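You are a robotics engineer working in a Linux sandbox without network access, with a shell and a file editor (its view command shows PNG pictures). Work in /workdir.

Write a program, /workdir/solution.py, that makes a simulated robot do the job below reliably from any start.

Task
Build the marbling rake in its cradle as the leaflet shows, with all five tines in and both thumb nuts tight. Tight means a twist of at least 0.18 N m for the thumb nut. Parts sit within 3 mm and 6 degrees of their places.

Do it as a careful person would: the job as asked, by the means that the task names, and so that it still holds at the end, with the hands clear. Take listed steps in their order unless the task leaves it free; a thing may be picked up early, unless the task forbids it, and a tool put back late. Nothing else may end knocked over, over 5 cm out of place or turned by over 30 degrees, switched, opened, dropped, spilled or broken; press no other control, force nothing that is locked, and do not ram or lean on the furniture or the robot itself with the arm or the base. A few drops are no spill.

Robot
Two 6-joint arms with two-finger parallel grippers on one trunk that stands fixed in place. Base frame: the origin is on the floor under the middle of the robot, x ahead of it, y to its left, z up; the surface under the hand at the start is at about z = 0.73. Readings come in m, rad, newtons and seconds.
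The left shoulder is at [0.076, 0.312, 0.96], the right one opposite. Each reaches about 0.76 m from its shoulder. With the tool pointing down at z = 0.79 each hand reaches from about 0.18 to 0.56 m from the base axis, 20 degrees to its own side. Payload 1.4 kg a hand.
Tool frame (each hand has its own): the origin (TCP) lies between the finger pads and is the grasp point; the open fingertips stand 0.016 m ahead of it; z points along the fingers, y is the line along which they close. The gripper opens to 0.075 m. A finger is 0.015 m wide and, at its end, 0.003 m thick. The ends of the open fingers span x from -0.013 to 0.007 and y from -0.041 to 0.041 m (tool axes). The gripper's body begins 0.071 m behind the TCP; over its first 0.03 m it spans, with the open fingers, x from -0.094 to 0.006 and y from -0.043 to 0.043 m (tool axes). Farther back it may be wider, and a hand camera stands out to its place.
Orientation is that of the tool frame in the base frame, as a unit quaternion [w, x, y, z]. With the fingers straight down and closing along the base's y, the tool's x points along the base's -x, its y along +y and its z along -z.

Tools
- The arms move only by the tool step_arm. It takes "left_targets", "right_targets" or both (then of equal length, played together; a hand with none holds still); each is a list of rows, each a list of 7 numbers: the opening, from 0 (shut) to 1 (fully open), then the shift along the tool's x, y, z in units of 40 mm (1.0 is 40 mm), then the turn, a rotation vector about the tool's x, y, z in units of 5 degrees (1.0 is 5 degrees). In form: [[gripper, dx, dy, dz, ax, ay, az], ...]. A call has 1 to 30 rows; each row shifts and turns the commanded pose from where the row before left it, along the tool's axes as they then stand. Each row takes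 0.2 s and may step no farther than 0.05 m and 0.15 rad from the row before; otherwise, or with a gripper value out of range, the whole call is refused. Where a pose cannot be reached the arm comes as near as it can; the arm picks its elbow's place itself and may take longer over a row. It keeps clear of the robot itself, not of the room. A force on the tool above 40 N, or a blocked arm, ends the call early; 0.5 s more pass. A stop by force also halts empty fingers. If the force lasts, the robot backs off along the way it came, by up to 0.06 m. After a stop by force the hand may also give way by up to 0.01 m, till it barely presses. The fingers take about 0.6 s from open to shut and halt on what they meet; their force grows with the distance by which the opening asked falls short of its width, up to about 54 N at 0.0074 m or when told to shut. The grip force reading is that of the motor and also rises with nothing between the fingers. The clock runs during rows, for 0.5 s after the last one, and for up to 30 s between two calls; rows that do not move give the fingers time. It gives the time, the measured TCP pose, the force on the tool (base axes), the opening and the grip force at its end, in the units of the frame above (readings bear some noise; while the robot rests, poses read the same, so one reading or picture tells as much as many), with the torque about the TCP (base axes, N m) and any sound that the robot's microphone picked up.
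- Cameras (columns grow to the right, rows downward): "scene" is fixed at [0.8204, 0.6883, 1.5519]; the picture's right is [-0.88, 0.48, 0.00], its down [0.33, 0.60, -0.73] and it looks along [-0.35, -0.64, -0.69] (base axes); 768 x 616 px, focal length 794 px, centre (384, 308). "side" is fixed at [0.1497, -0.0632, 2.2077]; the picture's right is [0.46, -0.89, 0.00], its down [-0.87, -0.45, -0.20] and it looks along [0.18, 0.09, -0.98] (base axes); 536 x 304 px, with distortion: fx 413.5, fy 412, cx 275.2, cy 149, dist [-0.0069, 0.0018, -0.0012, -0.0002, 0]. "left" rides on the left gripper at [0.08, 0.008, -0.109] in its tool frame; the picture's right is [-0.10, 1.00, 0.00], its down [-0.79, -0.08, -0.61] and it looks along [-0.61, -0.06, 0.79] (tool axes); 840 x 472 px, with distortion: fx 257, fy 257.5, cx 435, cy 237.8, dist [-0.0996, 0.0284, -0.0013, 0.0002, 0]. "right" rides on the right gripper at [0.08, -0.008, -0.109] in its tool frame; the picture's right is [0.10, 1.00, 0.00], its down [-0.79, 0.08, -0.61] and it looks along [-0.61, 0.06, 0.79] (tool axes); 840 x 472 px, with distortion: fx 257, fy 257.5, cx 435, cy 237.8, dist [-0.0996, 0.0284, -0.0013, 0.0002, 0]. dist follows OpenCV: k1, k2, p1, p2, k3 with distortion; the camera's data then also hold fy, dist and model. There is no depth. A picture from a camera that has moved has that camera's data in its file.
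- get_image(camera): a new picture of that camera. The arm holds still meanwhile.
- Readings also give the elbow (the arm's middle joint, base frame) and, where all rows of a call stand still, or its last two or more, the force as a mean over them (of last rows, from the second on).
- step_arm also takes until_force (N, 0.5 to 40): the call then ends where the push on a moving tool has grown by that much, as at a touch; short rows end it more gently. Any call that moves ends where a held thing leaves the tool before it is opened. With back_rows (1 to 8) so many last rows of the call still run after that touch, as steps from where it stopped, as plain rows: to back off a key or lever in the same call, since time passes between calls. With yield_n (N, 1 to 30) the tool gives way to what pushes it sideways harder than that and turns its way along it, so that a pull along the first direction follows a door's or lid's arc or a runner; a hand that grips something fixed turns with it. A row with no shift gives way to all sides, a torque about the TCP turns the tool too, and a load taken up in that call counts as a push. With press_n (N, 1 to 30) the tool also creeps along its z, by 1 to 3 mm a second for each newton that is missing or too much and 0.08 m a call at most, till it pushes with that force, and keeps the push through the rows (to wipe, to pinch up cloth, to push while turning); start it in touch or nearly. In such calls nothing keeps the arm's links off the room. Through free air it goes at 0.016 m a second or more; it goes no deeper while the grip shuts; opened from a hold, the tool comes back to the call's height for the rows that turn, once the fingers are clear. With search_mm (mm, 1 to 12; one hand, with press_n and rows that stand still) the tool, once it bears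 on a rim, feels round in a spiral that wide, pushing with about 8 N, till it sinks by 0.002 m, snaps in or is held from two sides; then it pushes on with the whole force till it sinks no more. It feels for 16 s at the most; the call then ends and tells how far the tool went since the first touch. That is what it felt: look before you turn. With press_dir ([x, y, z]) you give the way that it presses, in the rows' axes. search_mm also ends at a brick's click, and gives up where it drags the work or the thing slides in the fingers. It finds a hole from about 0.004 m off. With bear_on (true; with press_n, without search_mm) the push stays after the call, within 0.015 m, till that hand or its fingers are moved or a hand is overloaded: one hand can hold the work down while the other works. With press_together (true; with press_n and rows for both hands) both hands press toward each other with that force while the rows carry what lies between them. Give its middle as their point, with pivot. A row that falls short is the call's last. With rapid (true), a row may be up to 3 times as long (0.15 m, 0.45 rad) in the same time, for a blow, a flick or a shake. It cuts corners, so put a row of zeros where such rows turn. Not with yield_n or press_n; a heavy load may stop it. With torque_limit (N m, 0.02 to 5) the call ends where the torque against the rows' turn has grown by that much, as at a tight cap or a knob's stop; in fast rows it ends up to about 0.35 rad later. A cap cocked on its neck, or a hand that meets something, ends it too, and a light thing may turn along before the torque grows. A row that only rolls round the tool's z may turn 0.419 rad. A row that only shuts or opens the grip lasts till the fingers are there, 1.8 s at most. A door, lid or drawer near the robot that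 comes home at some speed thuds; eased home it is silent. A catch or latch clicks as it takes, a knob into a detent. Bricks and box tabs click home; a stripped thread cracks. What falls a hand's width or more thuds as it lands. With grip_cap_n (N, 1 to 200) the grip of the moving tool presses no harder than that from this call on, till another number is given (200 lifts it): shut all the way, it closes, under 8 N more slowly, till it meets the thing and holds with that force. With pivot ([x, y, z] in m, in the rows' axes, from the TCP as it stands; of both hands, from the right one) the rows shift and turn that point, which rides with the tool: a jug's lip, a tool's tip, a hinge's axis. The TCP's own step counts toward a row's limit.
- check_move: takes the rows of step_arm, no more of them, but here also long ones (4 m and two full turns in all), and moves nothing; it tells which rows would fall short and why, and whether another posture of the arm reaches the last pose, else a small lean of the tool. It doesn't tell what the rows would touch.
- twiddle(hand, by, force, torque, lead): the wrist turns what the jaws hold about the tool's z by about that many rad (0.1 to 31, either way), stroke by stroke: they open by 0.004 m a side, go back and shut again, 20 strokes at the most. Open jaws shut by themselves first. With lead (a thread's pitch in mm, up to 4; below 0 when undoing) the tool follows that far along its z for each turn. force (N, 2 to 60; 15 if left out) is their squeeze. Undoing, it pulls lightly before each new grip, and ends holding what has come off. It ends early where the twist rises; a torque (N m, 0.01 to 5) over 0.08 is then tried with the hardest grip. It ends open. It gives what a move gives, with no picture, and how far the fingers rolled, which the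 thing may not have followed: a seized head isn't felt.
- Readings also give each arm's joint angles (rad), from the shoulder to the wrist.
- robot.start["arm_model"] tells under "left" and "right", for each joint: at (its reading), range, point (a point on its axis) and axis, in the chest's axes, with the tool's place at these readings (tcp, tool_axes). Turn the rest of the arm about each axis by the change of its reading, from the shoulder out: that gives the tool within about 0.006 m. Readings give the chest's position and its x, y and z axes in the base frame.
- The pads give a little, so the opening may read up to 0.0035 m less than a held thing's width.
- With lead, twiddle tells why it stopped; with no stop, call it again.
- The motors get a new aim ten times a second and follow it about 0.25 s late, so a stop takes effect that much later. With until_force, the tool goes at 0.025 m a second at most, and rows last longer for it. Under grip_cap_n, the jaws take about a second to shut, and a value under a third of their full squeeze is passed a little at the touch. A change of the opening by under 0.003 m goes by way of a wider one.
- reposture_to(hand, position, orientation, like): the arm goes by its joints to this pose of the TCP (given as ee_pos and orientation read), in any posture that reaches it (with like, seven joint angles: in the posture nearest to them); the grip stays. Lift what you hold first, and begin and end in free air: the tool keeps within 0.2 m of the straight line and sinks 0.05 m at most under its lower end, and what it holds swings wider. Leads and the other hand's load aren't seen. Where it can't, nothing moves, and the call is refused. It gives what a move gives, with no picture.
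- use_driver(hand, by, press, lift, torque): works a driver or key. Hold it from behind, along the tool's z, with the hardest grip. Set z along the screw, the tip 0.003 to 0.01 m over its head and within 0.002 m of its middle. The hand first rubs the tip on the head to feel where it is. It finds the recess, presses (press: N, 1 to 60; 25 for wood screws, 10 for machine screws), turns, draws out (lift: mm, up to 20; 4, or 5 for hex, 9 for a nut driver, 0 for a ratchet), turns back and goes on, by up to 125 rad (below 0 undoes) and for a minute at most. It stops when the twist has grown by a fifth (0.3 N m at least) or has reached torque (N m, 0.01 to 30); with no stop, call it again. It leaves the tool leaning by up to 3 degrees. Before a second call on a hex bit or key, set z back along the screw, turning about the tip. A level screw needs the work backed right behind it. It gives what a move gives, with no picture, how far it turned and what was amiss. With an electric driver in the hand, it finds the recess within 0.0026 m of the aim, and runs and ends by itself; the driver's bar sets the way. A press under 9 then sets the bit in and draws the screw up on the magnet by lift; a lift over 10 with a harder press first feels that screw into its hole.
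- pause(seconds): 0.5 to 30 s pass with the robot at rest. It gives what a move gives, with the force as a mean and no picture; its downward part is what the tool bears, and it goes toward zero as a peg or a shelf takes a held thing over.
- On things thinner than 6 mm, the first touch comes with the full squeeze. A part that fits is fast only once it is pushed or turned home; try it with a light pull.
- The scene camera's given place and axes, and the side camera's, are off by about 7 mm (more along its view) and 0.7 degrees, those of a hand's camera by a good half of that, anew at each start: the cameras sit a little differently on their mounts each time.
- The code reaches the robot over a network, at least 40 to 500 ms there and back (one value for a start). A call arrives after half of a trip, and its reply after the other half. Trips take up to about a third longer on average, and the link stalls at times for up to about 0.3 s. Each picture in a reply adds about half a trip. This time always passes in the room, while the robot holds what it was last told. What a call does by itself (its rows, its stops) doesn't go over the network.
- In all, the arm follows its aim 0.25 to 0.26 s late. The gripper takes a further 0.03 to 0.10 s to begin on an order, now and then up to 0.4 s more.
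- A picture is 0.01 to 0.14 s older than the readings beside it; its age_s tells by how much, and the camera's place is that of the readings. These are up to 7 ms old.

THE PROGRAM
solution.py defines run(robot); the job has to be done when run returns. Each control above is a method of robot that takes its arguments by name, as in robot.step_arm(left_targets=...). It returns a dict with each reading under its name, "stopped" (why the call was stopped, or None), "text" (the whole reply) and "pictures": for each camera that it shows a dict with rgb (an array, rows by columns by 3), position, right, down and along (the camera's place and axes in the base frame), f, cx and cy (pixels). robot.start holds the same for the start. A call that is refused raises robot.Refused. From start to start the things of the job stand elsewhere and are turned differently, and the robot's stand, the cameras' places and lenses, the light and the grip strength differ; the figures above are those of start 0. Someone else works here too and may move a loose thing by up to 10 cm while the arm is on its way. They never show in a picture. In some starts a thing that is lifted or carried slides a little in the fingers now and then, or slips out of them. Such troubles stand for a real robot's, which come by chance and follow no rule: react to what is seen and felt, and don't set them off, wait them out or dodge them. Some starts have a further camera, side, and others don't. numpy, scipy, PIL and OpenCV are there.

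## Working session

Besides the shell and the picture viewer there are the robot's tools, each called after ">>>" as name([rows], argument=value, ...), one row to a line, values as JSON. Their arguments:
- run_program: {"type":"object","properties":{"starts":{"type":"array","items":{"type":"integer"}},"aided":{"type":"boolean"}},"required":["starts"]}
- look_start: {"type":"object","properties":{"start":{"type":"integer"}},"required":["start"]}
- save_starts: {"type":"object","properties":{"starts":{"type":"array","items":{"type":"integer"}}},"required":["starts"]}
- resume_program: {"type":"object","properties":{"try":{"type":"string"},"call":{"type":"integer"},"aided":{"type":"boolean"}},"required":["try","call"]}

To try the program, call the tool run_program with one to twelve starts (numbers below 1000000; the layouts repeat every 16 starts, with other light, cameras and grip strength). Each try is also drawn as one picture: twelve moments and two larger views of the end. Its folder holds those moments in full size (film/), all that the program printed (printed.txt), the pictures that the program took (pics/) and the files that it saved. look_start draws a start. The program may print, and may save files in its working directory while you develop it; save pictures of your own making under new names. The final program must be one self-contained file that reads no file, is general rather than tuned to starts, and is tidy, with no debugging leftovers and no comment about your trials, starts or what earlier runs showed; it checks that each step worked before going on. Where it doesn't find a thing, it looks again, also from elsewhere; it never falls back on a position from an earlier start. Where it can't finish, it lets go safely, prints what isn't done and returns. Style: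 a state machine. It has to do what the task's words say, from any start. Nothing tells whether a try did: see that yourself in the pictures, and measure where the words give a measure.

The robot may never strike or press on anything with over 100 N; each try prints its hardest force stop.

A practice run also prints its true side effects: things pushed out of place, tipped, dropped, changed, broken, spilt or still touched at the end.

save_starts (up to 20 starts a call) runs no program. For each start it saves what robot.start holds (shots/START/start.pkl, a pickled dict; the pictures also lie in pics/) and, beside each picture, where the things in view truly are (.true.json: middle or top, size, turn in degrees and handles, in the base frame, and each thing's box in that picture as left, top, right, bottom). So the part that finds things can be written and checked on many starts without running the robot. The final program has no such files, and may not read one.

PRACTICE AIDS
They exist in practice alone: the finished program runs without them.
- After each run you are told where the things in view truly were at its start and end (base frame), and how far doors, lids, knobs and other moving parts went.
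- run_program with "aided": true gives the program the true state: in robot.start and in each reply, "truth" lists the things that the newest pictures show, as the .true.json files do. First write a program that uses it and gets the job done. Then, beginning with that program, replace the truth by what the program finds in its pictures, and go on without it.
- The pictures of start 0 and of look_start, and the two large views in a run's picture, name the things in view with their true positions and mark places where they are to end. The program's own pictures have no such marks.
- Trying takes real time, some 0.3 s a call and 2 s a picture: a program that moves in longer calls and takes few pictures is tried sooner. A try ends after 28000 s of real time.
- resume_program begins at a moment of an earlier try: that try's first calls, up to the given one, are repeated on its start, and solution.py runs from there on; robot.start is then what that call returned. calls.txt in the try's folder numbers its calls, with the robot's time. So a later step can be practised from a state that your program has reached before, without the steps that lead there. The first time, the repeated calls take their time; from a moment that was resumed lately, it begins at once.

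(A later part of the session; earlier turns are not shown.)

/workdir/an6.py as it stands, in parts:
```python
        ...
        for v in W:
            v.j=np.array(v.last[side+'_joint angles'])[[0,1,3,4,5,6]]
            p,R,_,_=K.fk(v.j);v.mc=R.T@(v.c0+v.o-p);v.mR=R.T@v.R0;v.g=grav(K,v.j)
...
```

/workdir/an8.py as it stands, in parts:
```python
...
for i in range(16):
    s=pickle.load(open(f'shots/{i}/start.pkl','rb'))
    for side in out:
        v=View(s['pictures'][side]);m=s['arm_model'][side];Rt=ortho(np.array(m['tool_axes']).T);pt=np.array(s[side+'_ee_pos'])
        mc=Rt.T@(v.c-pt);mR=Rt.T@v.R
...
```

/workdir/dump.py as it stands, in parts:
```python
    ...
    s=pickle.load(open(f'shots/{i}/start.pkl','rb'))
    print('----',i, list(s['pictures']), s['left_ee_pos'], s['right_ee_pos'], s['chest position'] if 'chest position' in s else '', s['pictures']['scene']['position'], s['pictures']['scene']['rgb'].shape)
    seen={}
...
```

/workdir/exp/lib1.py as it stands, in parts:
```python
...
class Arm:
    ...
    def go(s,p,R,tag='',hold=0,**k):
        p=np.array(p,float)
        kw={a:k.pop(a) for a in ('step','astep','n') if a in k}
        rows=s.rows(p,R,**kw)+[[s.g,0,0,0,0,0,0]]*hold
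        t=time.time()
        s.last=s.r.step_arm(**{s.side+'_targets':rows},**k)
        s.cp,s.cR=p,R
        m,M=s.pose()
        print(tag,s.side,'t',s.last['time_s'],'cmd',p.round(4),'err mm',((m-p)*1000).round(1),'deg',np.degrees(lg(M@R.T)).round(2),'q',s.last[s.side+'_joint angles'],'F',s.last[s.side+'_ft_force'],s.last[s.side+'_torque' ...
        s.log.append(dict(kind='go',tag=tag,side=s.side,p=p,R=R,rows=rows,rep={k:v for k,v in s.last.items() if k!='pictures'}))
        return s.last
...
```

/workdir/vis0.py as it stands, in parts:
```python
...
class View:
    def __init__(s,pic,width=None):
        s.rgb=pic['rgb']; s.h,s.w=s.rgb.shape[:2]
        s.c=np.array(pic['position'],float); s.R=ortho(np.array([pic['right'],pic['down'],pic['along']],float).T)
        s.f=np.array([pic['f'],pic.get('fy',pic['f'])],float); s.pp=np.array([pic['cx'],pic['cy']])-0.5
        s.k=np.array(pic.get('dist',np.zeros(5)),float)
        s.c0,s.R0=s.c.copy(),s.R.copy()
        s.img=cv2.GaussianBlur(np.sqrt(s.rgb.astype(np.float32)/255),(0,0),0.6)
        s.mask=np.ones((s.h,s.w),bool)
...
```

```bash
mkdir -p /workdir/src; cd /workdir/src; cat > a_geometry.py <<'E'
"""Builds the marbling rake in its cradle: round tines, flat tines, handle bar, thumb nuts.

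All places are given in the jig's frame: the origin lies on the floor under the middle of the
rake head, y runs along the rake head, x away from the robot and z up.  The hand cameras find
their own pose against a model of the jig, which also calibrates the soft arms as they work.
"""
import itertools

import cv2
import numpy as np
from scipy.spatial import ConvexHull
from scipy.spatial.transform import Rotation

MM = 0.001
DEG = np.pi / 180
UP = np.array([0.0, 0.0, 1.0])


# ---------------------------------------------------------------- poses

def turn(vector):
    return Rotation.from_rotvec(vector).as_matrix()


def turn_vector(matrix):
    return Rotation.from_matrix(matrix).as_rotvec()


def pose_of(position=(0, 0, 0), axes=None):
    pose = np.eye(4)
    pose[:3, 3] = position
    if axes is not None:
        u, _, v = np.linalg.svd(axes)
        pose[:3, :3] = u @ v
    return pose


def flat_pose(x, y, z, yaw=0.0):
    return pose_of((x, y, z), turn(UP * yaw))


def inverse(pose):
    result = np.eye(4)
    result[:3, :3] = pose[:3, :3].T
    result[:3, 3] = -pose[:3, 3] @ pose[:3, :3]
    return result


def carry(pose, points):
    return np.asarray(points) @ pose[:3, :3].T + pose[:3, 3]


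def displaced(pose, twist, centre=None):
    """The pose turned by twist[3:] about the centre and shifted by twist[:3]."""
    centre = pose[:3, 3] if centre is None else np.asarray(centre)
    spin = turn(twist[3:])
    result = np.eye(4)
    result[:3, :3] = spin @ pose[:3, :3]
    result[:3, 3] = centre + spin @ (pose[:3, 3] - centre) + twist[:3]
    return result


def shifted(pose, shift):
    return displaced(pose, np.r_[shift, 0, 0, 0])


def twist_between(start, end, point=(0, 0, 0)):
    """Shift of a point that rides with the pose, and the turn, from one pose to another."""
    return np.r_[carry(end, point) - carry(start, point), turn_vector(end[:3, :3] @ start[:3, :3].T)]


def spread(shift, angle):
    """A covariance of twists from standard deviations."""
    return np.diag(np.r_[np.broadcast_to(shift, 3), np.broadcast_to(angle, 3)] ** 2)


def tilt_of(pose):
    return float(np.arccos(np.clip(pose[2, 2], -1, 1)))


def yaw_of(pose):
    return float(np.arctan2(pose[1, 0] - pose[0, 1], pose[0, 0] + pose[1, 1]))


def wrapped(angle, period=2 * np.pi):
    return (angle + period / 2) % period - period / 2


def tool_axes(yaw, lean):
    """Fingers down and closing level, leaning away from the camera toward the direction yaw."""
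    return turn(UP * yaw) @ turn([0, -lean, 0]) @ np.diag([-1.0, 1.0, -1.0])


# ---------------------------------------------------------------- shapes

def box(xs, ys, zs):
    return np.array(list(itertools.product(xs, ys, zs)), float)


def ring(x, y, z, radius, count=24):
    angles = np.arange(count) * 2 * np.pi / count
    return np.c_[x + radius * np.cos(angles), y + radius * np.sin(angles), np.full(count, z)]


def rod(x, y, *levels, count=24):
    """An upright body of revolution from (z, radius) pairs."""
    return np.vstack([ring(x, y, z, radius, count) for z, radius in levels])


def along(start, end, spacing):
    count = max(1, int(np.linalg.norm(end - start) / spacing))
    return start + ((np.arange(count) + 0.5) / count)[:, None] * (end - start)


class Shape:
    """A union of convex pieces, with outlines (marks) drawn on its faces."""

    def __init__(self, pieces, marks=(), spacing=2 * MM):
        self.pieces = pieces
        planes, samples = [], []
        for vertices in pieces:
            hull = ConvexHull(vertices)
            planes.append(np.unique(hull.equations.round(7), axis=0))
            for face, neighbours in enumerate(hull.neighbors):
                for k, other in enumerate(neighbours):
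                    normals = hull.equations[[face, other], :3]
                    if other > face and normals[0] @ normals[1] < 0.9999:
                        start, end = vertices[np.delete(hull.simplices[face], k)]
                        samples.append(self._edge(start, end, normals, spacing))
        for outline in marks:
            for start, end in zip(outline, np.roll(outline, 1, axis=0)):
                samples.append(self._edge(start, end, np.zeros((2, 3)), spacing))
        self.planes = np.vstack(planes)
        self.first = np.cumsum([0] + [len(p) for p in planes[:-1]])
        self.points, self.tangents, self.side_a, self.side_b = np.split(np.vstack(samples), 4, axis=1)
        self.sharp = (self.side_a * self.side_b).sum(1) < 0.6
        corners = np.vstack(pieces + [self.points])
        self.skin = corners[np.unique((corners / (4 * MM)).round(), axis=0, return_index=True)[1]]

    @staticmethod
    def _edge(start, end, normals, spacing):
        points = along(start, end, spacing)
        rest = np.r_[(end - start) / np.linalg.norm(end - start), normals.ravel()]
        return np.c_[points, np.tile(rest, (len(points), 1))]

    def distance(self, points):
        """A lower bound of each point's distance from the shape; below zero inside it."""
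        heights = points @ self.planes[:, :3].T + self.planes[:, 3]
        return np.maximum.reduceat(heights, self.first, axis=-1).min(-1)

    def hides(self, points, eye, margin):
        """Which points the shape, grown by the margin, hides from the eye."""
        here = points @ self.planes[:, :3].T + self.planes[:, 3] - margin
        there = self.planes[:, :3] @ eye + self.planes[:, 3] - margin
        crossing = here / (here - there + 1e-12)
        enter = np.maximum.reduceat(np.where(there <= here, crossing, 0), self.first, axis=1)
        leave = np.minimum.reduceat(np.where(there > here, crossing, 1), self.first, axis=1)
        return (np.maximum(enter, 0) < np.minimum(leave, 1)).any(1)

    def outline(self, eye):
        """Indices of the edge samples that make a line in a picture taken from the eye."""
        sight = eye - self.points
        facing_a, facing_b = (sight * self.side_a).sum(1), (sight * self.side_b).sum(1)
        return np.flatnonzero(np.where(self.sharp, np.maximum(facing_a, facing_b) >= 0, facing_a * facing_b < 0))


# ---------------------------------------------------------------- the jig and the parts

TABLE_Z, BOARD_Z, POST_Z, RAKE_Z, STUD_Z = 0.730, 0.741, 0.793, 0.795, 0.830
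BOARD_X, BOARD_Y = (-0.090, 0.160), (-0.280, 0.280)
STUD_YS = (0.078, -0.078)
SEAT_YS = {"round": (0.052, 0.0, -0.052), "flat": (0.026, -0.026)}
POSTS = (("round", -0.035, 0.220), ("round", -0.035, 0.165), ("round", -0.035, -0.220),
         ("flat", 0.025, 0.195), ("flat", -0.035, -0.165))
HEAD_HEIGHT, TINE_LENGTH = 0.014, 0.050
BAR_THICKNESS, HANDLE_HEIGHT = 0.012, 0.048
NUT_RADIUS, NUT_HEIGHT = 0.0142, 0.017


def jig_shape():
    pieces = [box(BOARD_X, BOARD_Y, (TABLE_Z, BOARD_Z)), box((-0.016, 0.016), (-0.096, 0.096), (0.779, RAKE_Z))]
    pieces += [box((-0.027, 0.027), (s * 0.068, s * 0.1078), (BOARD_Z, 0.7909)) for s in (1, -1)]
    pieces += [box((x - 0.013, x + 0.013), (y - 0.013, y + 0.013), (BOARD_Z, POST_Z)) for _, x, y in POSTS]
    pieces += [rod(0, y, (RAKE_Z, 0.003), (STUD_Z, 0.003), count=16) for y in STUD_YS]
    marks = [ring(0, y, RAKE_Z, 0.00255, 12) for y in SEAT_YS["round"]]
    marks += [box((-0.0018, 0.0018), (y - 0.0063, y + 0.0063), (RAKE_Z,))[[0, 1, 3, 2]] for y in SEAT_YS["flat"]]
    return Shape(pieces, marks, 3 * MM)


JIG = jig_shape()

# A tine's origin lies under its head; that of the handle bar and of a nut in its bottom face.
SHAPES = {
    "round": Shape([rod(0, 0, (0, 0.007), (HEAD_HEIGHT, 0.007)),
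                    rod(0, 0, (0, 0.002), (-0.046, 0.002), (-TINE_LENGTH, 0.0005), count=16)], spacing=1.5 * MM),
    "flat": Shape([box((-0.006, 0.006), (-0.008, 0.008), (0, HEAD_HEIGHT)),
                   np.vstack([box((-0.0015, 0.0015), (-0.006, 0.006), (0, -0.046)),
                              box((-0.0015, 0.0015), (-0.003, 0.003), (-TINE_LENGTH,))])], spacing=1.5 * MM),
    "handle": Shape([box((-0.014, 0.014), (-0.096, 0.096), (0, BAR_THICKNESS)),
                     np.vstack([box((-0.008, 0.008), (-0.027, 0.027), (BAR_THICKNESS,)),
                                box((-0.008, 0.008), (-0.032, 0.032), (0.042,)),
                                box((-0.008, 0.008), (-0.027, 0.027), (HANDLE_HEIGHT,))])],
                    [ring(0, y, BAR_THICKNESS, 0.004, 12) for y in STUD_YS]),
    "nut": Shape([rod(0, 0, (0, NUT_RADIUS), (NUT_HEIGHT, NUT_RADIUS), count=36)],
                 [ring(0, 0, z, 0.003, 12) for z in (0, NUT_HEIGHT)]),
}

# ---------------------------------------------------------------- the hand, in the tool's frame

FULL_OPENING = 0.075
FINGERTIP = np.array([0.006, 0.0, 0.016])
FINGERTIP_THICKNESS = 0.0034
FINGER_SECTIONS = ((0.016, -0.004, FINGERTIP_THICKNESS), (-0.004, -0.020, 0.0085), (-0.038, -0.048, 0.022),
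                   (-0.058, -0.088, 0.026), (-0.072, -0.090, 0.026))


def finger_shape(side):
    sections = [box((back, FINGERTIP[0]), (0, side * thickness), (z,)) for z, back, thickness in FINGER_SECTIONS]
    return Shape([np.vstack(pair) for pair in zip(sections, sections[1:])], spacing=4 * MM)


FINGERS = {side: finger_shape(side) for side in (1, -1)}
PALM = Shape([box((-0.094, 0.006), (-0.043, 0.043), (-0.101, -0.066)),
              rod(-0.044, 0, (-0.101, 0.031), (-0.240, 0.031), count=12)], spacing=8 * MM)
CAMERA_HOUSING = Shape([box((-0.015, 0.080), (-0.012, 0.012), (-0.122, -0.109)),
                        box((0.072, 0.102), (-0.021, 0.021), (-0.132, -0.103))], spacing=6 * MM)


def hand_bodies(tool, opening):
    """(shape, pose) of the fingers and the palm."""
    return [(FINGERS[s], tool @ pose_of((0, s * opening / 2, 0))) for s in (1, -1)] + [(PALM, tool)]


E
cat > b_vision.py <<'E'
# ---------------------------------------------------------------- pictures

class View:
    """A picture with its lens and the camera's pose."""

    def __init__(self, picture):
        self.rgb = np.asarray(picture["rgb"])
        self.size = np.array(self.rgb.shape[1::-1])
        self.pose = pose_of(picture["position"], np.array([picture["right"], picture["down"], picture["along"]]).T)
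        self.focal = np.array([picture["f"], picture.get("fy", picture["f"])], float)
        self.centre = np.array([picture["cx"], picture["cy"]]) - 0.5
        self.lens = np.array(picture.get("dist", np.zeros(5)), float)
        self.tone = cv2.GaussianBlur(np.sqrt(self.rgb.astype(np.float32) / 255), (0, 0), 0.7)
        self.blockers = []
        self._directions = None
        steps = np.linalg.norm(self.tone[::3, 1::3][:, :-1] - self.tone[::3, 2::3][:, :len(self.tone[0, 1::3]) - 1], axis=2)
        self.faint = float(np.clip(3.5 * np.median(steps), 0.008, 0.03))

    @property
    def eye(self):
        return self.pose[:3, 3]

    def project(self, points):
        local = (points - self.eye) @ self.pose[:3, :3]
        depth = np.maximum(local[..., 2], 1e-3)
        x, y = np.clip(local[..., 0] / depth, -3, 3), np.clip(local[..., 1] / depth, -3, 3)
        k1, k2, p1, p2, k3 = self.lens
        r2 = x * x + y * y
        gain = 1 + r2 * (k1 + r2 * (k2 + r2 * k3))
        return np.stack([x * gain + 2 * p1 * x * y + p2 * (r2 + 2 * x * x),
                         y * gain + p1 * (r2 + 2 * y * y) + 2 * p2 * x * y], -1) * self.focal + self.centre

    def rays(self, pixels):
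        matrix = np.array([[self.focal[0], 0, self.centre[0]], [0, self.focal[1], self.centre[1]], [0, 0, 1]])
        flat = cv2.undistortPointsIter(np.array(pixels, float).reshape(-1, 1, 2), matrix, self.lens, None, None,
                                       (cv2.TERM_CRITERIA_COUNT, 40, 0)).reshape(-1, 2)
        rays = np.c_[flat, np.ones(len(flat))] @ self.pose[:3, :3].T
        return rays / np.linalg.norm(rays, axis=1, keepdims=True)

    def frames(self, points, border=4):
        pixels = self.project(points)
        ahead = (points - self.eye) @ self.pose[:3, 2] > 0.02
        return ahead & (pixels > border).all(-1) & (pixels < self.size - 1 - border).all(-1)

    def unhidden(self, points, bodies, margin=0.5 * MM):
        free = np.ones(len(points), bool)
        for shape, pose in bodies:
            back = inverse(pose)
            free[free] = ~shape.hides(carry(back, points[free]), carry(back, self.eye), margin)
        return free

    def normals(self, points, tangents):
        step = self.project(points + 1e-4 * tangents) - self.project(points)
        step /= np.linalg.norm(step, axis=1, keepdims=True) + 1e-12
        return np.c_[-step[:, 1], step[:, 0]]

    def edge_samples(self, shape, pose, others=(), border=4):
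        """Points and tangents of a shape's edges that this picture should show, a few pixels apart."""
        eye = carry(inverse(pose), self.eye)
        chosen = shape.outline(eye)
        chosen = chosen[self.frames(carry(pose, shape.points[chosen]), border)]
        points, tangents = carry(pose, shape.points[chosen]), shape.tangents[chosen] @ pose[:3, :3].T
        slope = np.arctan2(*self.normals(points, tangents).T) % np.pi
        cells = np.c_[self.project(points) // 4, slope // 0.8]
        order = np.argsort(np.linalg.norm(points - self.eye, axis=1))
        seen = order[~shape.hides(shape.points[chosen[order]], eye, -0.1 * MM)]
        seen = seen[np.unique(cells[seen], axis=0, return_index=True)[1]]
        seen = seen[self.unhidden(points[seen], others, 0.0)]
        seen = seen[self.unhidden(points[seen], self.blockers, 1.2 * MM)]
        return points[seen], tangents[seen]

    def edges_near(self, pixels, normals, reach):
        """For each pixel the offsets along its normal of the three strongest edges, and their weights."""
        offsets = np.arange(-reach - 1, reach + 1.01, 0.5)
        across = normals[:, ::-1] * [1, -1]
        profile = 0
        for aside in (-1.2, 0, 1.2):
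            spots = (pixels[:, None] + aside * across[:, None] + offsets[:, None] * normals[:, None]).astype(np.float32)
            profile = profile + cv2.remap(self.tone, spots, None, cv2.INTER_CUBIC, borderMode=cv2.BORDER_REPLICATE) / 3
        contrast = np.linalg.norm(profile[:, 2:] - profile[:, :-2], axis=2)
        slope = np.linalg.norm(profile[:, 2:] ** 2 - profile[:, :-2] ** 2, axis=2)
        before, here, after = slope[:, :-2], slope[:, 1:-1], slope[:, 2:]
        strength = np.where((here >= before) & (here > after), contrast[:, 1:-1], 0)
        places = offsets[2:-2] + 0.25 * np.clip((before - after) / np.minimum(before - 2 * here + after, -1e-9), -1, 1)
        best = np.argsort(-strength, axis=1)[:, :3]
        strength = np.take_along_axis(strength, best, 1)
        return np.take_along_axis(places, best, 1), np.clip((strength / self.faint - 0.5) / 1.5, 0, 1)

    def directions(self, blur):
        """The edges' directions as doubled angles, blurred."""
        if self._directions is None:
            smooth = cv2.GaussianBlur(self.tone, (0, 0), 0.8)
            gx, gy = (cv2.Sobel(smooth, cv2.CV_32F, *order) / 8 for order in ((1, 0), (0, 1)))
            xx, yy, xy = (gx * gx).sum(2), (gy * gy).sum(2), (gx * gy).sum(2)
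            self._directions = np.dstack([xx - yy, 2 * xy]) / (xx + yy + self.faint ** 2)[..., None]
        return cv2.GaussianBlur(self._directions, (0, 0), blur)


def look_up(image, pixels):
    """The image's values at pixels of the shape (rows, columns, 2); zero outside it."""
    pixels = pixels.astype(np.float32)
    return np.concatenate([cv2.remap(image, pixels[k:k + 30000], None, cv2.INTER_LINEAR)
                           for k in range(0, len(pixels), 30000)])


def twisted(points, twists, centre):
    """The points under each of several twists."""
    return (points - centre) @ turn(twists[:, 3:]).transpose(0, 2, 1) + centre + twists[:, None, :3]


class Fit:
    """Aligns a shape's edges with those in some pictures, by a twist about a centre."""

    PIXEL_NOISE = 1.0

    def __init__(self, shape, pose, views, prior, centre=None, others=()):
        self.shape, self.start, self.views, self.prior, self.others = shape, pose, views, prior, others
        self.centre = pose[:3, 3].copy() if centre is None else np.array(centre)
        self.twist = np.zeros(6)
        self.information = np.zeros((6, 6))
        self.support, self.count = 0.0, 0

    @property
    def pose(self):
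        return displaced(self.start, self.twist, self.centre)

    @property
    def covariance(self):
        return np.linalg.inv(self.information + np.linalg.inv(self.prior))

    def _samples(self, border):
        """Per picture: the visible edge points, carried back to the starting pose, and their normals."""
        pose = self.pose
        back = self.start @ inverse(pose)
        for view in self.views:
            points, tangents = view.edge_samples(self.shape, pose, self.others, border)
            if len(points) > 3:
                yield view, carry(back, points), view.normals(points, tangents)

    def search(self, blurs=(8, 6, 4, 4, 3, 3, 2, 1.5), tries=900, seed=0):
        """A rough search through the prior's range, by drawing twists and keeping the best."""
        random = np.random.RandomState(seed)
        samples = []
        for view, points, normals in self._samples(-20):
            few = random.permutation(len(points))[:200]
            x, y = normals[few].T
            samples.append((view, points[few], np.c_[x * x - y * y, 2 * x * y]))
        if not samples:
            return self
        mean, covariance, stiffness = self.twist, self.prior, np.linalg.inv(self.prior)
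        for blur in blurs:
            twists = random.multivariate_normal(mean, covariance, tries)
            score = sum((look_up(view.directions(blur), view.project(twisted(points, twists, self.centre))) * way)
                        .sum(2).mean(1) for view, points, way in samples) / len(samples)
            score -= 0.002 * (twists @ stiffness * twists).sum(1)
            best = twists[np.argsort(-score)[:tries // 22]]
            mean, covariance = best.mean(0), 1.5 * np.cov(best.T) + 0.03 * covariance
        self.twist = mean
        return self

    def refine(self, reach=4.0):
        """Robust least squares on the distances between the shape's edges and the pictures'."""
        stiffness = np.linalg.inv(self.prior)
        nudges = np.vstack([np.zeros(6), 1e-5 * np.eye(6)])
        for reach, widths in ((reach, np.linspace(reach / 2, 1.0, 5)), (2.0, (0.7, 0.5, 0.5))):
            found = []
            for view, points, normals in self._samples(4):
                pixels = view.project(twisted(points, self.twist[None], self.centre)[0])
                offsets, weights = view.edges_near(pixels, normals, reach)
                found.append((view, points, normals, (pixels * normals).sum(1)[:, None] + offsets, weights))
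            if not found:
                self.information, self.support, self.count = np.zeros((6, 6)), 0.0, 0
                return self
            for width in widths:
                self.information, pull, hits = np.zeros((6, 6)), np.zeros(6), []
                for view, points, normals, places, weights in found:
                    reached = (view.project(twisted(points, self.twist + nudges, self.centre)) * normals).sum(2)
                    slopes = (reached[1:] - reached[0]).T / 1e-5
                    misses = reached[0][:, None] - places
                    shares = weights / (1 + (misses / width) ** 2) ** 2
                    pick = shares.argmax(1)[:, None]
                    miss, share, weight = (np.take_along_axis(a, pick, 1)[:, 0] for a in (misses, shares, weights))
                    share = np.sqrt(share * weight) / self.PIXEL_NOISE ** 2
                    self.information += slopes.T @ (slopes * share[:, None])
                    pull += slopes.T @ (share * miss)
                    hits.append(np.minimum(2 * weight, 1) * (abs(miss) < 0.8))
                self.twist = self.twist - np.linalg.solve(self.information + stiffness, pull + stiffness @ self.twist)
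        hits = np.concatenate(hits)
        self.support, self.count = float(hits.mean()), len(hits)
        return self

    def solve(self, good, searches=3, blurs=(8, 6, 4, 4, 3, 3, 2, 1.5)):
        """Refines from the starting pose, and searches more widely while the edges do not bear it out."""
        self.refine()
        best = (self.support, self.count, self.twist, self.information)
        for seed in range(searches):
            if best[0] >= good:
                break
            self.twist = np.zeros(6)
            self.search(blurs, seed=seed).refine()
            if self.support > best[0]:
                best = (self.support, self.count, self.twist, self.information)
        self.support, self.count, self.twist, self.information = best
        return self


def find_jig(view):
    """The jig's pose in the frame of a picture's camera data, sought all over the table, or None."""
    middle = np.array([0.0, 0.0, 0.77])
    spots = np.array(list(itertools.product(np.arange(0.36, 0.72, 0.008), np.arange(-0.32, 0.32, 0.008))))
    directions, candidates = view.directions(3.5), []
    for yaw in np.arange(-24, 25, 4) * DEG:
        pose = flat_pose(0.53, 0, 0, yaw)
        points, tangents = view.edge_samples(JIG, pose, border=-200)
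        few = np.random.RandomState(0).permutation(len(points))[:220]
        x, y = view.normals(points[few], tangents[few]).T
        moved = points[few] + np.c_[spots - pose[:2, 3], np.zeros(len(spots))][:, None]
        scores = (look_up(directions, view.project(moved)) * np.c_[x * x - y * y, 2 * x * y]).sum(2).mean(1)
        candidates += [(scores[k], flat_pose(*spots[k], 0, yaw)) for k in np.argsort(-scores)[:2]]
    for _, pose in sorted(candidates, key=lambda c: -c[0])[:4]:
        fit = Fit(JIG, pose, [view], spread(0.012, (0.015, 0.015, 0.04)), carry(pose, middle)).solve(0.7, 2)
        if fit.support > 0.5 and fit.count > 250:
            return fit.pose
    return None


def fingertip_pixel(view, expected):
    """Where a dark fingertip ends against a brighter background near the expected pixel, or None."""
    zoom, (left, top) = 8, expected.round().astype(int) - 22
    patch = view.rgb[top:top + 44, left:left + 44].astype(np.float32).mean(2)
    patch = cv2.resize(patch, None, fx=zoom, fy=zoom, interpolation=cv2.INTER_CUBIC)
    dark, bright = np.percentile(patch, 3), np.median(patch[:len(patch) // 2])
    _, labels, stats, _ = cv2.connectedComponentsWithStats((patch < (dark + bright) / 2).astype(np.uint8))
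    if bright < 1.6 * dark or len(stats) < 2:
        return None
    rows, columns = np.nonzero(labels == 1 + stats[1:, cv2.CC_STAT_AREA].argmax())
    tip, lower = (columns[rows == rows.min() + int(depth * zoom)] for depth in (1.5, 7))
    if rows.min() < zoom or not 2 * zoom < len(tip) < 7 * zoom or not 5 * zoom < len(lower) < 13 * zoom:
        return None
    return (np.array([tip.mean(), rows.min() - 0.5]) + 0.5) / zoom - 0.5 + [left, top]


E
cat > c_arm.py <<'E'
# ---------------------------------------------------------------- the arms

class Chain:
    """An arm's nominal kinematics, in the base frame."""

    MOVING = [0, 1, 3, 4, 5, 6]

    def __init__(self, model, chest):
        self.rest = np.array(model["at"])[self.MOVING]
        self.low, self.high = np.array(model["range"])[self.MOVING].T
        self.points = carry(chest, np.array(model["point"])[self.MOVING])
        axes = np.array(model["axis"])[self.MOVING] @ chest[:3, :3].T
        self.axes = axes / np.linalg.norm(axes, axis=1, keepdims=True)
        self.crosses = np.array([np.cross(np.eye(3), axis) for axis in self.axes])
        self.tool = chest @ pose_of(model["tcp"], np.array(model["tool_axes"]).T)

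    def forward(self, joints):
        """The tool's pose, and the joints' points and axes."""
        angles = (joints - self.rest)[:, None, None]
        spins = np.eye(3) + np.sin(angles) * self.crosses + (1 - np.cos(angles)) * (self.crosses @ self.crosses)
        steps = np.tile(np.eye(4), (6, 1, 1))
        steps[:, :3, :3] = spins
        steps[:, :3, 3] = self.points - np.einsum("kij,kj->ki", spins, self.points)
        links = np.array(list(itertools.accumulate(steps, np.matmul)))
        points = np.einsum("kij,kj->ki", links[:, :3, :3], self.points) + links[:, :3, 3]
        return links[-1] @ self.tool, points, np.einsum("kij,kj->ki", links[:, :3, :3], self.axes)

    def jacobian(self, joints, point=(0, 0, 0)):
        tool, points, axes = self.forward(joints)
        return tool, np.vstack([np.cross(axes, carry(tool, point) - points).T, axes.T])

    def solve(self, target, joints):
        """Joint angles for the target near the given ones, or None."""
        scale = np.array([1, 1, 1, 0.2, 0.2, 0.2])
        last = np.inf
        for count in range(40):
            tool, slopes = self.jacobian(joints)
            miss = twist_between(tool, target) * scale
            size = np.linalg.norm(miss)
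            if size < 2e-5:
                return joints
            if count > 6 and size > 0.97 * last:
                break
            last, slopes = size, slopes * scale[:, None]
            step = np.linalg.solve(slopes.T @ slopes + 2e-5 * np.eye(6), slopes.T @ miss)
            joints = np.clip(joints + step * min(1, 0.4 / abs(step).max()), self.low, self.high)
        return None


class Calibration:
    """A Kalman filter for where the tool and its camera truly are, given the motors' angles."""

    OFFSETS, SAG, PLAY, BASE, FLANGE, MOUNT = (slice(0, 6), slice(6, 8), slice(8, 14), slice(14, 20),
                                               slice(20, 23), slice(23, 26))
    PLAY_SIZE = np.array([2.0, 2.0, 2.0, 3.0, 3.0, 4.0]) * 1e-3

    def __init__(self, chain, jig_in_base, mount):
        self.chain, self.base, self.mount = chain, inverse(jig_in_base), mount
        self.state = np.zeros(26)
        self.covariance = np.diag(np.r_[0.012, 0.02, 0.02, 0.04, 0.04, 0.06, 0.02, 0.02, self.PLAY_SIZE,
                                        0.015, 0.015, 0.006, 0.008, 0.012, 0.015, [0.003] * 3, [0.006] * 3] ** 2)
        self.last_joints = None

    def _parts(self, joints, state):
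        _, points, _ = self.chain.forward(joints)
        overhang = np.linalg.norm(points[3, :2] - points[1:3, :2], axis=1) / 0.25 - (1.6, 0.9)
        offsets = state[self.OFFSETS] + state[self.PLAY]
        offsets[1:3] += state[self.SAG] * overhang
        base = self.base @ displaced(np.eye(4), state[self.BASE], self.chain.points[0])
        return offsets, base, pose_of(state[self.FLANGE])

    def tool(self, joints, state=None):
        offsets, base, flange = self._parts(joints, self.state if state is None else state)
        return base @ self.chain.forward(joints + offsets)[0] @ flange

    def camera_in_tool(self, state=None):
        return displaced(self.mount, np.r_[0, 0, 0, (self.state if state is None else state)[self.MOUNT]], FINGERTIP)

    def camera(self, joints, state=None):
        return self.tool(joints, state) @ self.camera_in_tool(state)

    def jacobian(self, joints, point):
        offsets, base, flange = self._parts(joints, self.state)
        slopes = self.chain.jacobian(joints + offsets, carry(flange, point))[1]
        return np.kron(np.eye(2), base[:3, :3]) @ slopes

    def joints_for(self, tool, near):
        """Motor angles that truly bring the tool to the pose, or None."""
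        for _ in range(2):
            offsets, base, flange = self._parts(near, self.state)
            found = self.chain.solve(inverse(base) @ tool @ inverse(flange), near + offsets)
            if found is None:
                return None
            near = found - offsets
        return near

    def _slopes(self, joints, state):
        camera = self.camera(joints, state)
        return camera, np.array([twist_between(camera, self.camera(joints, state + 1e-5 * unit)) / 1e-5
                                 for unit in np.eye(len(state))]).T

    def predict(self, joints):
        """The camera's expected pose and the covariance of its twist."""
        if self.last_joints is not None:
            kept = np.ones(len(self.state))
            kept[self.PLAY] = 0.85 * np.exp(-abs(joints - self.last_joints).max() / 0.4)
            self.state *= kept
            self.covariance *= np.outer(kept, kept)
            self.covariance[self.PLAY, self.PLAY] += np.diag((1 - kept[self.PLAY] ** 2) * self.PLAY_SIZE ** 2)
        self.last_joints = joints
        camera, slopes = self._slopes(joints, self.state)
        return camera, slopes @ self.covariance @ slopes.T + spread(0.3 * MM, 0.001)

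    def update(self, joints, camera, information):
        """Takes in a camera pose that was measured with this information matrix."""
        noise = np.linalg.inv(information + spread(1.0, 1.0)) + spread(0.05 * MM, 2e-4)
        state = self.state
        for _ in range(3):
            expected, slopes = self._slopes(joints, state)
            gain = self.covariance @ slopes.T @ np.linalg.inv(slopes @ self.covariance @ slopes.T + noise)
            state = self.state + gain @ (twist_between(expected, camera) + slopes @ (state - self.state))
        rest = np.eye(len(state)) - gain @ slopes
        self.state, self.covariance = state, rest @ self.covariance @ rest.T + gain @ noise @ gain.T


class Setback(Exception):
    """A step did not work out; the state machine decides how to go on."""


class Interrupted(Setback):
    """The robot ended a move early."""


class Arm:
    """Moves one hand to true poses, allowing for the friction in its soft joints, and takes its pictures."""

    LAG = np.array([5.5, 16.0, 10.5, 7.0, 6.0, 6.5]) * 1e-3

    def __init__(self, robot, side, jig_in_base):
        self.robot, self.side, self.sign = robot, side, 1 if side == "left" else -1
        start = robot.start
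        self.chain = Chain(start["arm_model"][side], pose_of(start["chest position"], np.array(start["chest axes"]).T))
        self.take(start)
        self.command = self.chain.forward(self.joints)[0]
        self.aim = self.joints.copy()
        mount = inverse(self.command) @ View(start["pictures"][side]).pose
        self.calibration = Calibration(self.chain, jig_in_base, mount)
        self.lag = {1: self.LAG.copy(), -1: self.LAG.copy()}
        self.grip = 1.0
        self.held = None

    def take(self, reply):
        self.reply = reply
        joints = np.array(reply[self.side + "_joint angles"])[Chain.MOVING]
        tool, slopes = self.chain.jacobian(joints)
        slopes = slopes[:3]
        miss = np.array(reply[self.side + "_ee_pos"]) - tool[:3, 3]
        self.joints = joints + slopes.T @ np.linalg.solve(slopes @ slopes.T + 0.03 * np.eye(3), miss)
        self.opening = float(reply[self.side + "_width"])

    @property
    def tool(self):
        return self.calibration.tool(self.joints)

    def joints_for(self, tool, near=None):
        return self.calibration.joints_for(tool, self.joints if near is None else near)

    def lead(self, way):
        """By how much each aim has to lead its joint to keep it moving that way."""
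        return np.where(way > 0, self.lag[1], 0) - np.where(way < 0, self.lag[-1], 0)

    def slack(self):
        """Aims at which the joints rest where they are, in the middle of their friction."""
        return self.joints + (self.lag[1] - self.lag[-1]) / 2

    def play(self, aims, grips=None):
        """Runs through joint aims, one row each unless a step is too long for that."""
        rows, marks, pose = [], [], self.command
        for aim, grip in zip(aims, [self.grip] * len(aims) if grips is None else grips):
            start, target = pose, self.chain.forward(aim)[0]
            whole = twist_between(start, target)
            count = int(max(np.linalg.norm(whole[:3]) / 0.048, np.linalg.norm(whole[3:]) / 0.145)) + 1
            for k in range(1, count + 1):
                following = displaced(start, whole * k / count)
                step = inverse(pose) @ following
                rows.append([float(v) for v in (grip, *step[:3, 3] / 0.04, *turn_vector(step[:3, :3]) / (5 * DEG))])
                marks.append((following, aim, grip))
                pose = following
        for first in range(0, len(rows), 30):
            batch = rows[first:first + 30]
            self.take(self.robot.step_arm(**{self.side + "_targets": batch}))
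            self.command, self.aim, self.grip = marks[first + len(batch) - 1]
            if self.reply["stopped"]:
                reason = self.reply["stopped"]
                self.relax()
                raise Interrupted(f"the {self.side} arm was stopped: {reason}")

    def relax(self):
        """Sets the commanded pose anew, to where the hand is."""
        self.aim = self.slack()
        self.command = self.chain.forward(self.aim)[0]
        x, y, z, w = Rotation.from_matrix(self.command[:3, :3]).as_quat()
        self.take(self.robot.reposture_to(hand=self.side, position=self.command[:3, 3].tolist(),
                                          orientation=[float(v) for v in (w, x, y, z)],
                                          like=self.reply[self.side + "_joint angles"]))

    def learn_lag(self, before):
        moved = self.joints - before
        for way in (1, -1):
            seen = way * (self.aim - self.joints)
            fresh = (way * moved > 0.0015) & (abs(seen - self.lag[way]) < self.LAG)
            self.lag[way] += np.where(fresh, 0.3 * (seen - self.lag[way]), 0)

    def aims_along(self, path):
        """Joint aims that draw the joints along a path of joint angles."""
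        aims, lead, last = [], self.aim - self.joints, self.joints
        for joints in path:
            change = joints - last
            lead = np.where(abs(change) > 0.0004, self.lead(change), lead)
            aims.append(joints + lead)
            last = np.where(abs(change) > 0.0004, joints, last)
        return aims

    def follow(self, path, free=True):
        before = path[-2] if len(path) > 1 else self.joints
        self.play(self.aims_along(path))
        if free and abs(path[-1] - before).max() < 0.03:
            self.learn_lag(before)

    def line(self, target, step=0.025, point=(0, 0, 0), start=None, near=None):
        """Joint angles along a straight line of a point of the tool, easing out at the end."""
        start, near = self.tool if start is None else start, self.joints if near is None else near
        whole = twist_between(start, target, point)
        count = int(max(np.linalg.norm(whole[:3]), 0.22 * np.linalg.norm(whole[3:])) / step) + 1
        shares = list(np.arange(1, count + 1) / count)
        if count > 1:
            shares[-1:] = [1 - 0.45 / count, 1 - 0.12 / count, 1]
        path = []
        for share in shares:
            near = self.joints_for(displaced(start, whole * share, carry(start, point)), near)
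            if near is None:
                raise Setback(f"the {self.side} arm cannot reach along a line")
            path.append(near)
        return path

    def glide(self, target, step=0.025, point=(0, 0, 0), free=True):
        self.follow(self.line(target, step, point), free)

    def swing(self, joints):
        """Moves to the joint angles on a straight line between them."""
        distance = np.linalg.norm(self.calibration.tool(joints)[:3, 3] - self.tool[:3, 3])
        count = int(max(abs(joints - self.joints).max() / 0.11, distance / 0.035)) + 2
        shares = np.sin(np.arange(1, count + 1) / count * np.pi / 2) * 0.5 + np.arange(1, count + 1) / count * 0.5
        self.follow([self.joints + share * (joints - self.joints) for share in shares])

    def settle(self, target, point, tolerance, rounds=5):
        """Brings a point of the tool to its place, within a tolerance for each part of the twist.

        The large joints stick and slip, so the last millimetres are left to the wrist where it can make them.
        """
        for _ in range(rounds):
            miss = twist_between(self.tool, target, point) / tolerance
            if abs(miss).max() < 1:
                return True
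            slopes = self.calibration.jacobian(self.joints, point) / tolerance[:, None]
            for free in ([3, 4, 5], [0, 3, 4, 5], [0, 1, 3, 4, 5], [0, 2, 3, 4, 5], [0, 1, 2, 3, 4, 5]):
                change = np.zeros(6)
                change[free] = np.linalg.lstsq(slopes[:, free], miss, rcond=None)[0]
                if abs(miss - slopes @ change).max() < 0.7:
                    break
            self.nudge(np.where(abs(change) * abs(slopes).max(0) > 0.25, change, 0))
        return abs(twist_between(self.tool, target, point) / tolerance).max() < 1

    def nudge(self, change, free=True):
        before = self.joints
        aim = np.where(change != 0, self.joints + change + self.lead(change), self.slack())
        self.play([aim - 0.4 * change, aim])
        if free:
            self.learn_lag(np.where(change != 0, before, self.joints))

    def set_grip(self, opening):
        self.play([self.aim] * 2, [float(np.clip(opening / FULL_OPENING, 0, 1))] * 2)

    def bodies(self):
        tool = self.tool
        held = [(self.held.shape, tool @ self.held.in_hand)] if self.held else []
        return hand_bodies(tool, self.opening) + held

    def measure_fingertips(self, view):
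        """How far the fingertips are from where the camera's nominal mount puts them, or None."""
        pose, view.pose = view.pose, self.calibration.mount
        across = np.array([0, self.opening + FINGERTIP_THICKNESS, 0])
        pixels = [fingertip_pixel(view, view.project(FINGERTIP + s * across / 2)) for s in (-0.99, 0.99)]
        result = None
        if all(pixel is not None for pixel in pixels):
            first, second = view.rays(pixels)
            depths = np.linalg.lstsq(np.c_[-first, second], across, rcond=None)[0]
            result = view.eye + (depths[0] * first + depths[1] * second) / 2 - FINGERTIP
        view.pose = pose
        return result if result is not None and np.linalg.norm(result) < 0.018 else None

    def look(self, others):
        """Takes a picture and places it against the jig; others are the (shape, pose) that may hide the jig."""
        view = View(self.robot.get_image(camera=self.side)["pictures"][self.side])
        view.pose, prior = self.calibration.predict(self.joints)
        view.blockers = self.bodies()
        rough = np.sqrt(prior[3:, 3:].trace()) > 0.03
        fit = Fit(JIG, np.eye(4), [view], 2 * prior, view.eye, others)
        fit.solve(0.8 if rough else 0.68, 5 if rough else 2, (10, 8, 6, 6, 4, 4, 3, 2, 1.5) if rough else (4, 3, 2, 1.5))
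        view.support = fit.support
        view.placed = fit.support > 0.55 and fit.count > (300 if rough else 40)
        if view.placed:
            self.calibration.update(self.joints, inverse(fit.pose) @ view.pose, fit.information)
            view.pose = self.calibration.camera(self.joints)
        view.blockers = hand_bodies(self.tool, self.opening)
        return view


E
cd /workdir; cat src/a_geometry.py src/b_vision.py src/c_arm.py > core.py; cat > t1.py <<'E'
from core import *
import pickle,time,json
np.set_printoptions(suppress=True,linewidth=200,precision=2)
for i in range(16):
    s=pickle.load(open(f'shots/{i}/start.pkl','rb'))
    out=[]
    for cam in ('scene','side'):
        t=time.time();v=View(s['pictures'][cam]);p=find_jig(v)
        out.append((cam,None if p is None else (carry(p,[0,0,0.77])*1000,round(yaw_of(p)/DEG,1)),round(time.time()-t,1),round(v.faint,3)))
        if cam=='scene': P=p
    tips=[]
    for side in ('left','right'):
        a=Arm(type('R',(),{'start':s}),side,np.eye(4));r=a.measure_fingertips(View(s['pictures'][side]));tips.append(None if r is None else r*1000)
    print(i,str(out).replace('array',''),*tips)
E
python3 t1.py
```

```text
0 [('scene', (([530.67,  -2.37, 774.73]), -0.6), 1.6, 0.016), ('side', (([547.09,  -2.99, 774.09]), -0.1), 1.4, 0.015)] [1.76 0.6  3.09] [-3.48 -2.7   6.23]
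1 [('scene', (([511.07, -12.82, 783.43]), -0.0), 1.6, 0.023), ('side', (([489.64,   5.19, 767.93]), -0.1), 1.6, 0.011)] [ 0.46 -1.81 -2.43] [ 5.17 -3.26 -5.37]
2 [('scene', (([496.54, -43.02, 766.6 ]), 0.1), 1.5, 0.009), ('side', (([502.5 , -49.11, 773.04]), 0.5), 1.4, 0.01)] [-0.19 -0.4   2.62] None
3 [('scene', (([545.08, -12.38, 769.75]), 0.0), 1.5, 0.014), ('side', (([555.04,  -3.29, 771.01]), -0.3), 1.7, 0.015)] [-1.79 -3.91 -5.01] None
4 [('scene', (([510.33,  64.1 , 785.87]), 0.0), 1.8, 0.012), ('side', (([501.04,  53.78, 759.12]), 0.0), 1.7, 0.009)] [ 4.49  3.16 -7.03] [-3.13 -2.91  3.7 ]
5 [('scene', (([ 502.05, -156.84,  761.95]), -0.6), 1.7, 0.011), ('side', (([ 502.51, -152.29,  766.34]), 0.0), 1.2, 0.01)] None None
6 [('scene', (([553.85, -15.46, 774.98]), 0.1), 1.6, 0.014), ('side', (([561.68,   5.69, 773.76]), -0.0), 1.3, 0.024)] [3.31 0.86 0.78] None
7 [('scene', (([ 502.63, -117.84,  770.81]), -0.4), 1.7, 0.022), ('side', (([499.38, -93.6 , 773.75]), 0.3), 1.3, 0.011)] None [ 2.67  0.28 -3.36]
8 [('scene', (([559.66,  51.85, 760.66]), 0.3), 2.1, 0.012), ('side', (([551.61,  52.48, 766.7 ]), 0.1), 1.5, 0.019)] None None
9 [('scene', (([571.09,  10.12, 752.82]), 0.4), 1.5, 0.018), ('side', (([543.62,  -7.61, 770.63]), -0.3), 1.4, 0.02)] [ 3.09  1.83 -3.29] [-0.34 -0.05 -1.49]
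10 [('scene', (([ 508.24, -102.22,  760.13]), 0.2), 1.3, 0.009), ('side', (([515.45, -95.16, 771.13]), 0.1), 1.2, 0.017)] None None
11 [('scene', (([556.14,   7.93, 765.61]), -1.4), 1.8, 0.021), ('side', (([561.38,  -5.2 , 772.77]), 0.1), 1.4, 0.018)] [ 4.94 -0.57 -8.48] None
12 [('scene', (([551.78,  12.6 , 756.94]), 0.2), 1.8, 0.009), ('side', (([551.8 ,   6.56, 768.22]), 0.4), 1.5, 0.015)] [ 0.7   0.31 -3.14] [-4.77 -7.69  7.92]
13 [('scene', (([519.57, -55.63, 761.03]), 0.6), 1.5, 0.01), ('side', (([501.47, -60.36, 769.87]), -0.4), 1.4, 0.013)] None [ 7.7  -2.67 -1.9 ]
14 [('scene', (([515.86, -53.53, 772.82]), 0.1), 1.8, 0.016), ('side', (([504.45, -49.42, 780.74]), 0.3), 1.7, 0.015)] [ 0.18 -1.8  -1.85] [ 1.36  5.66 -5.29]
15 [('scene', (([552.79,  -6.17, 772.05]), -0.6), 1.5, 0.012), ('side', (([556.46,   1.78, 764.94]), 0.0), 1.5, 0.021)] [ 4.12 -2.07 -6.74] [ 2.67 -4.02 -3.19]
```

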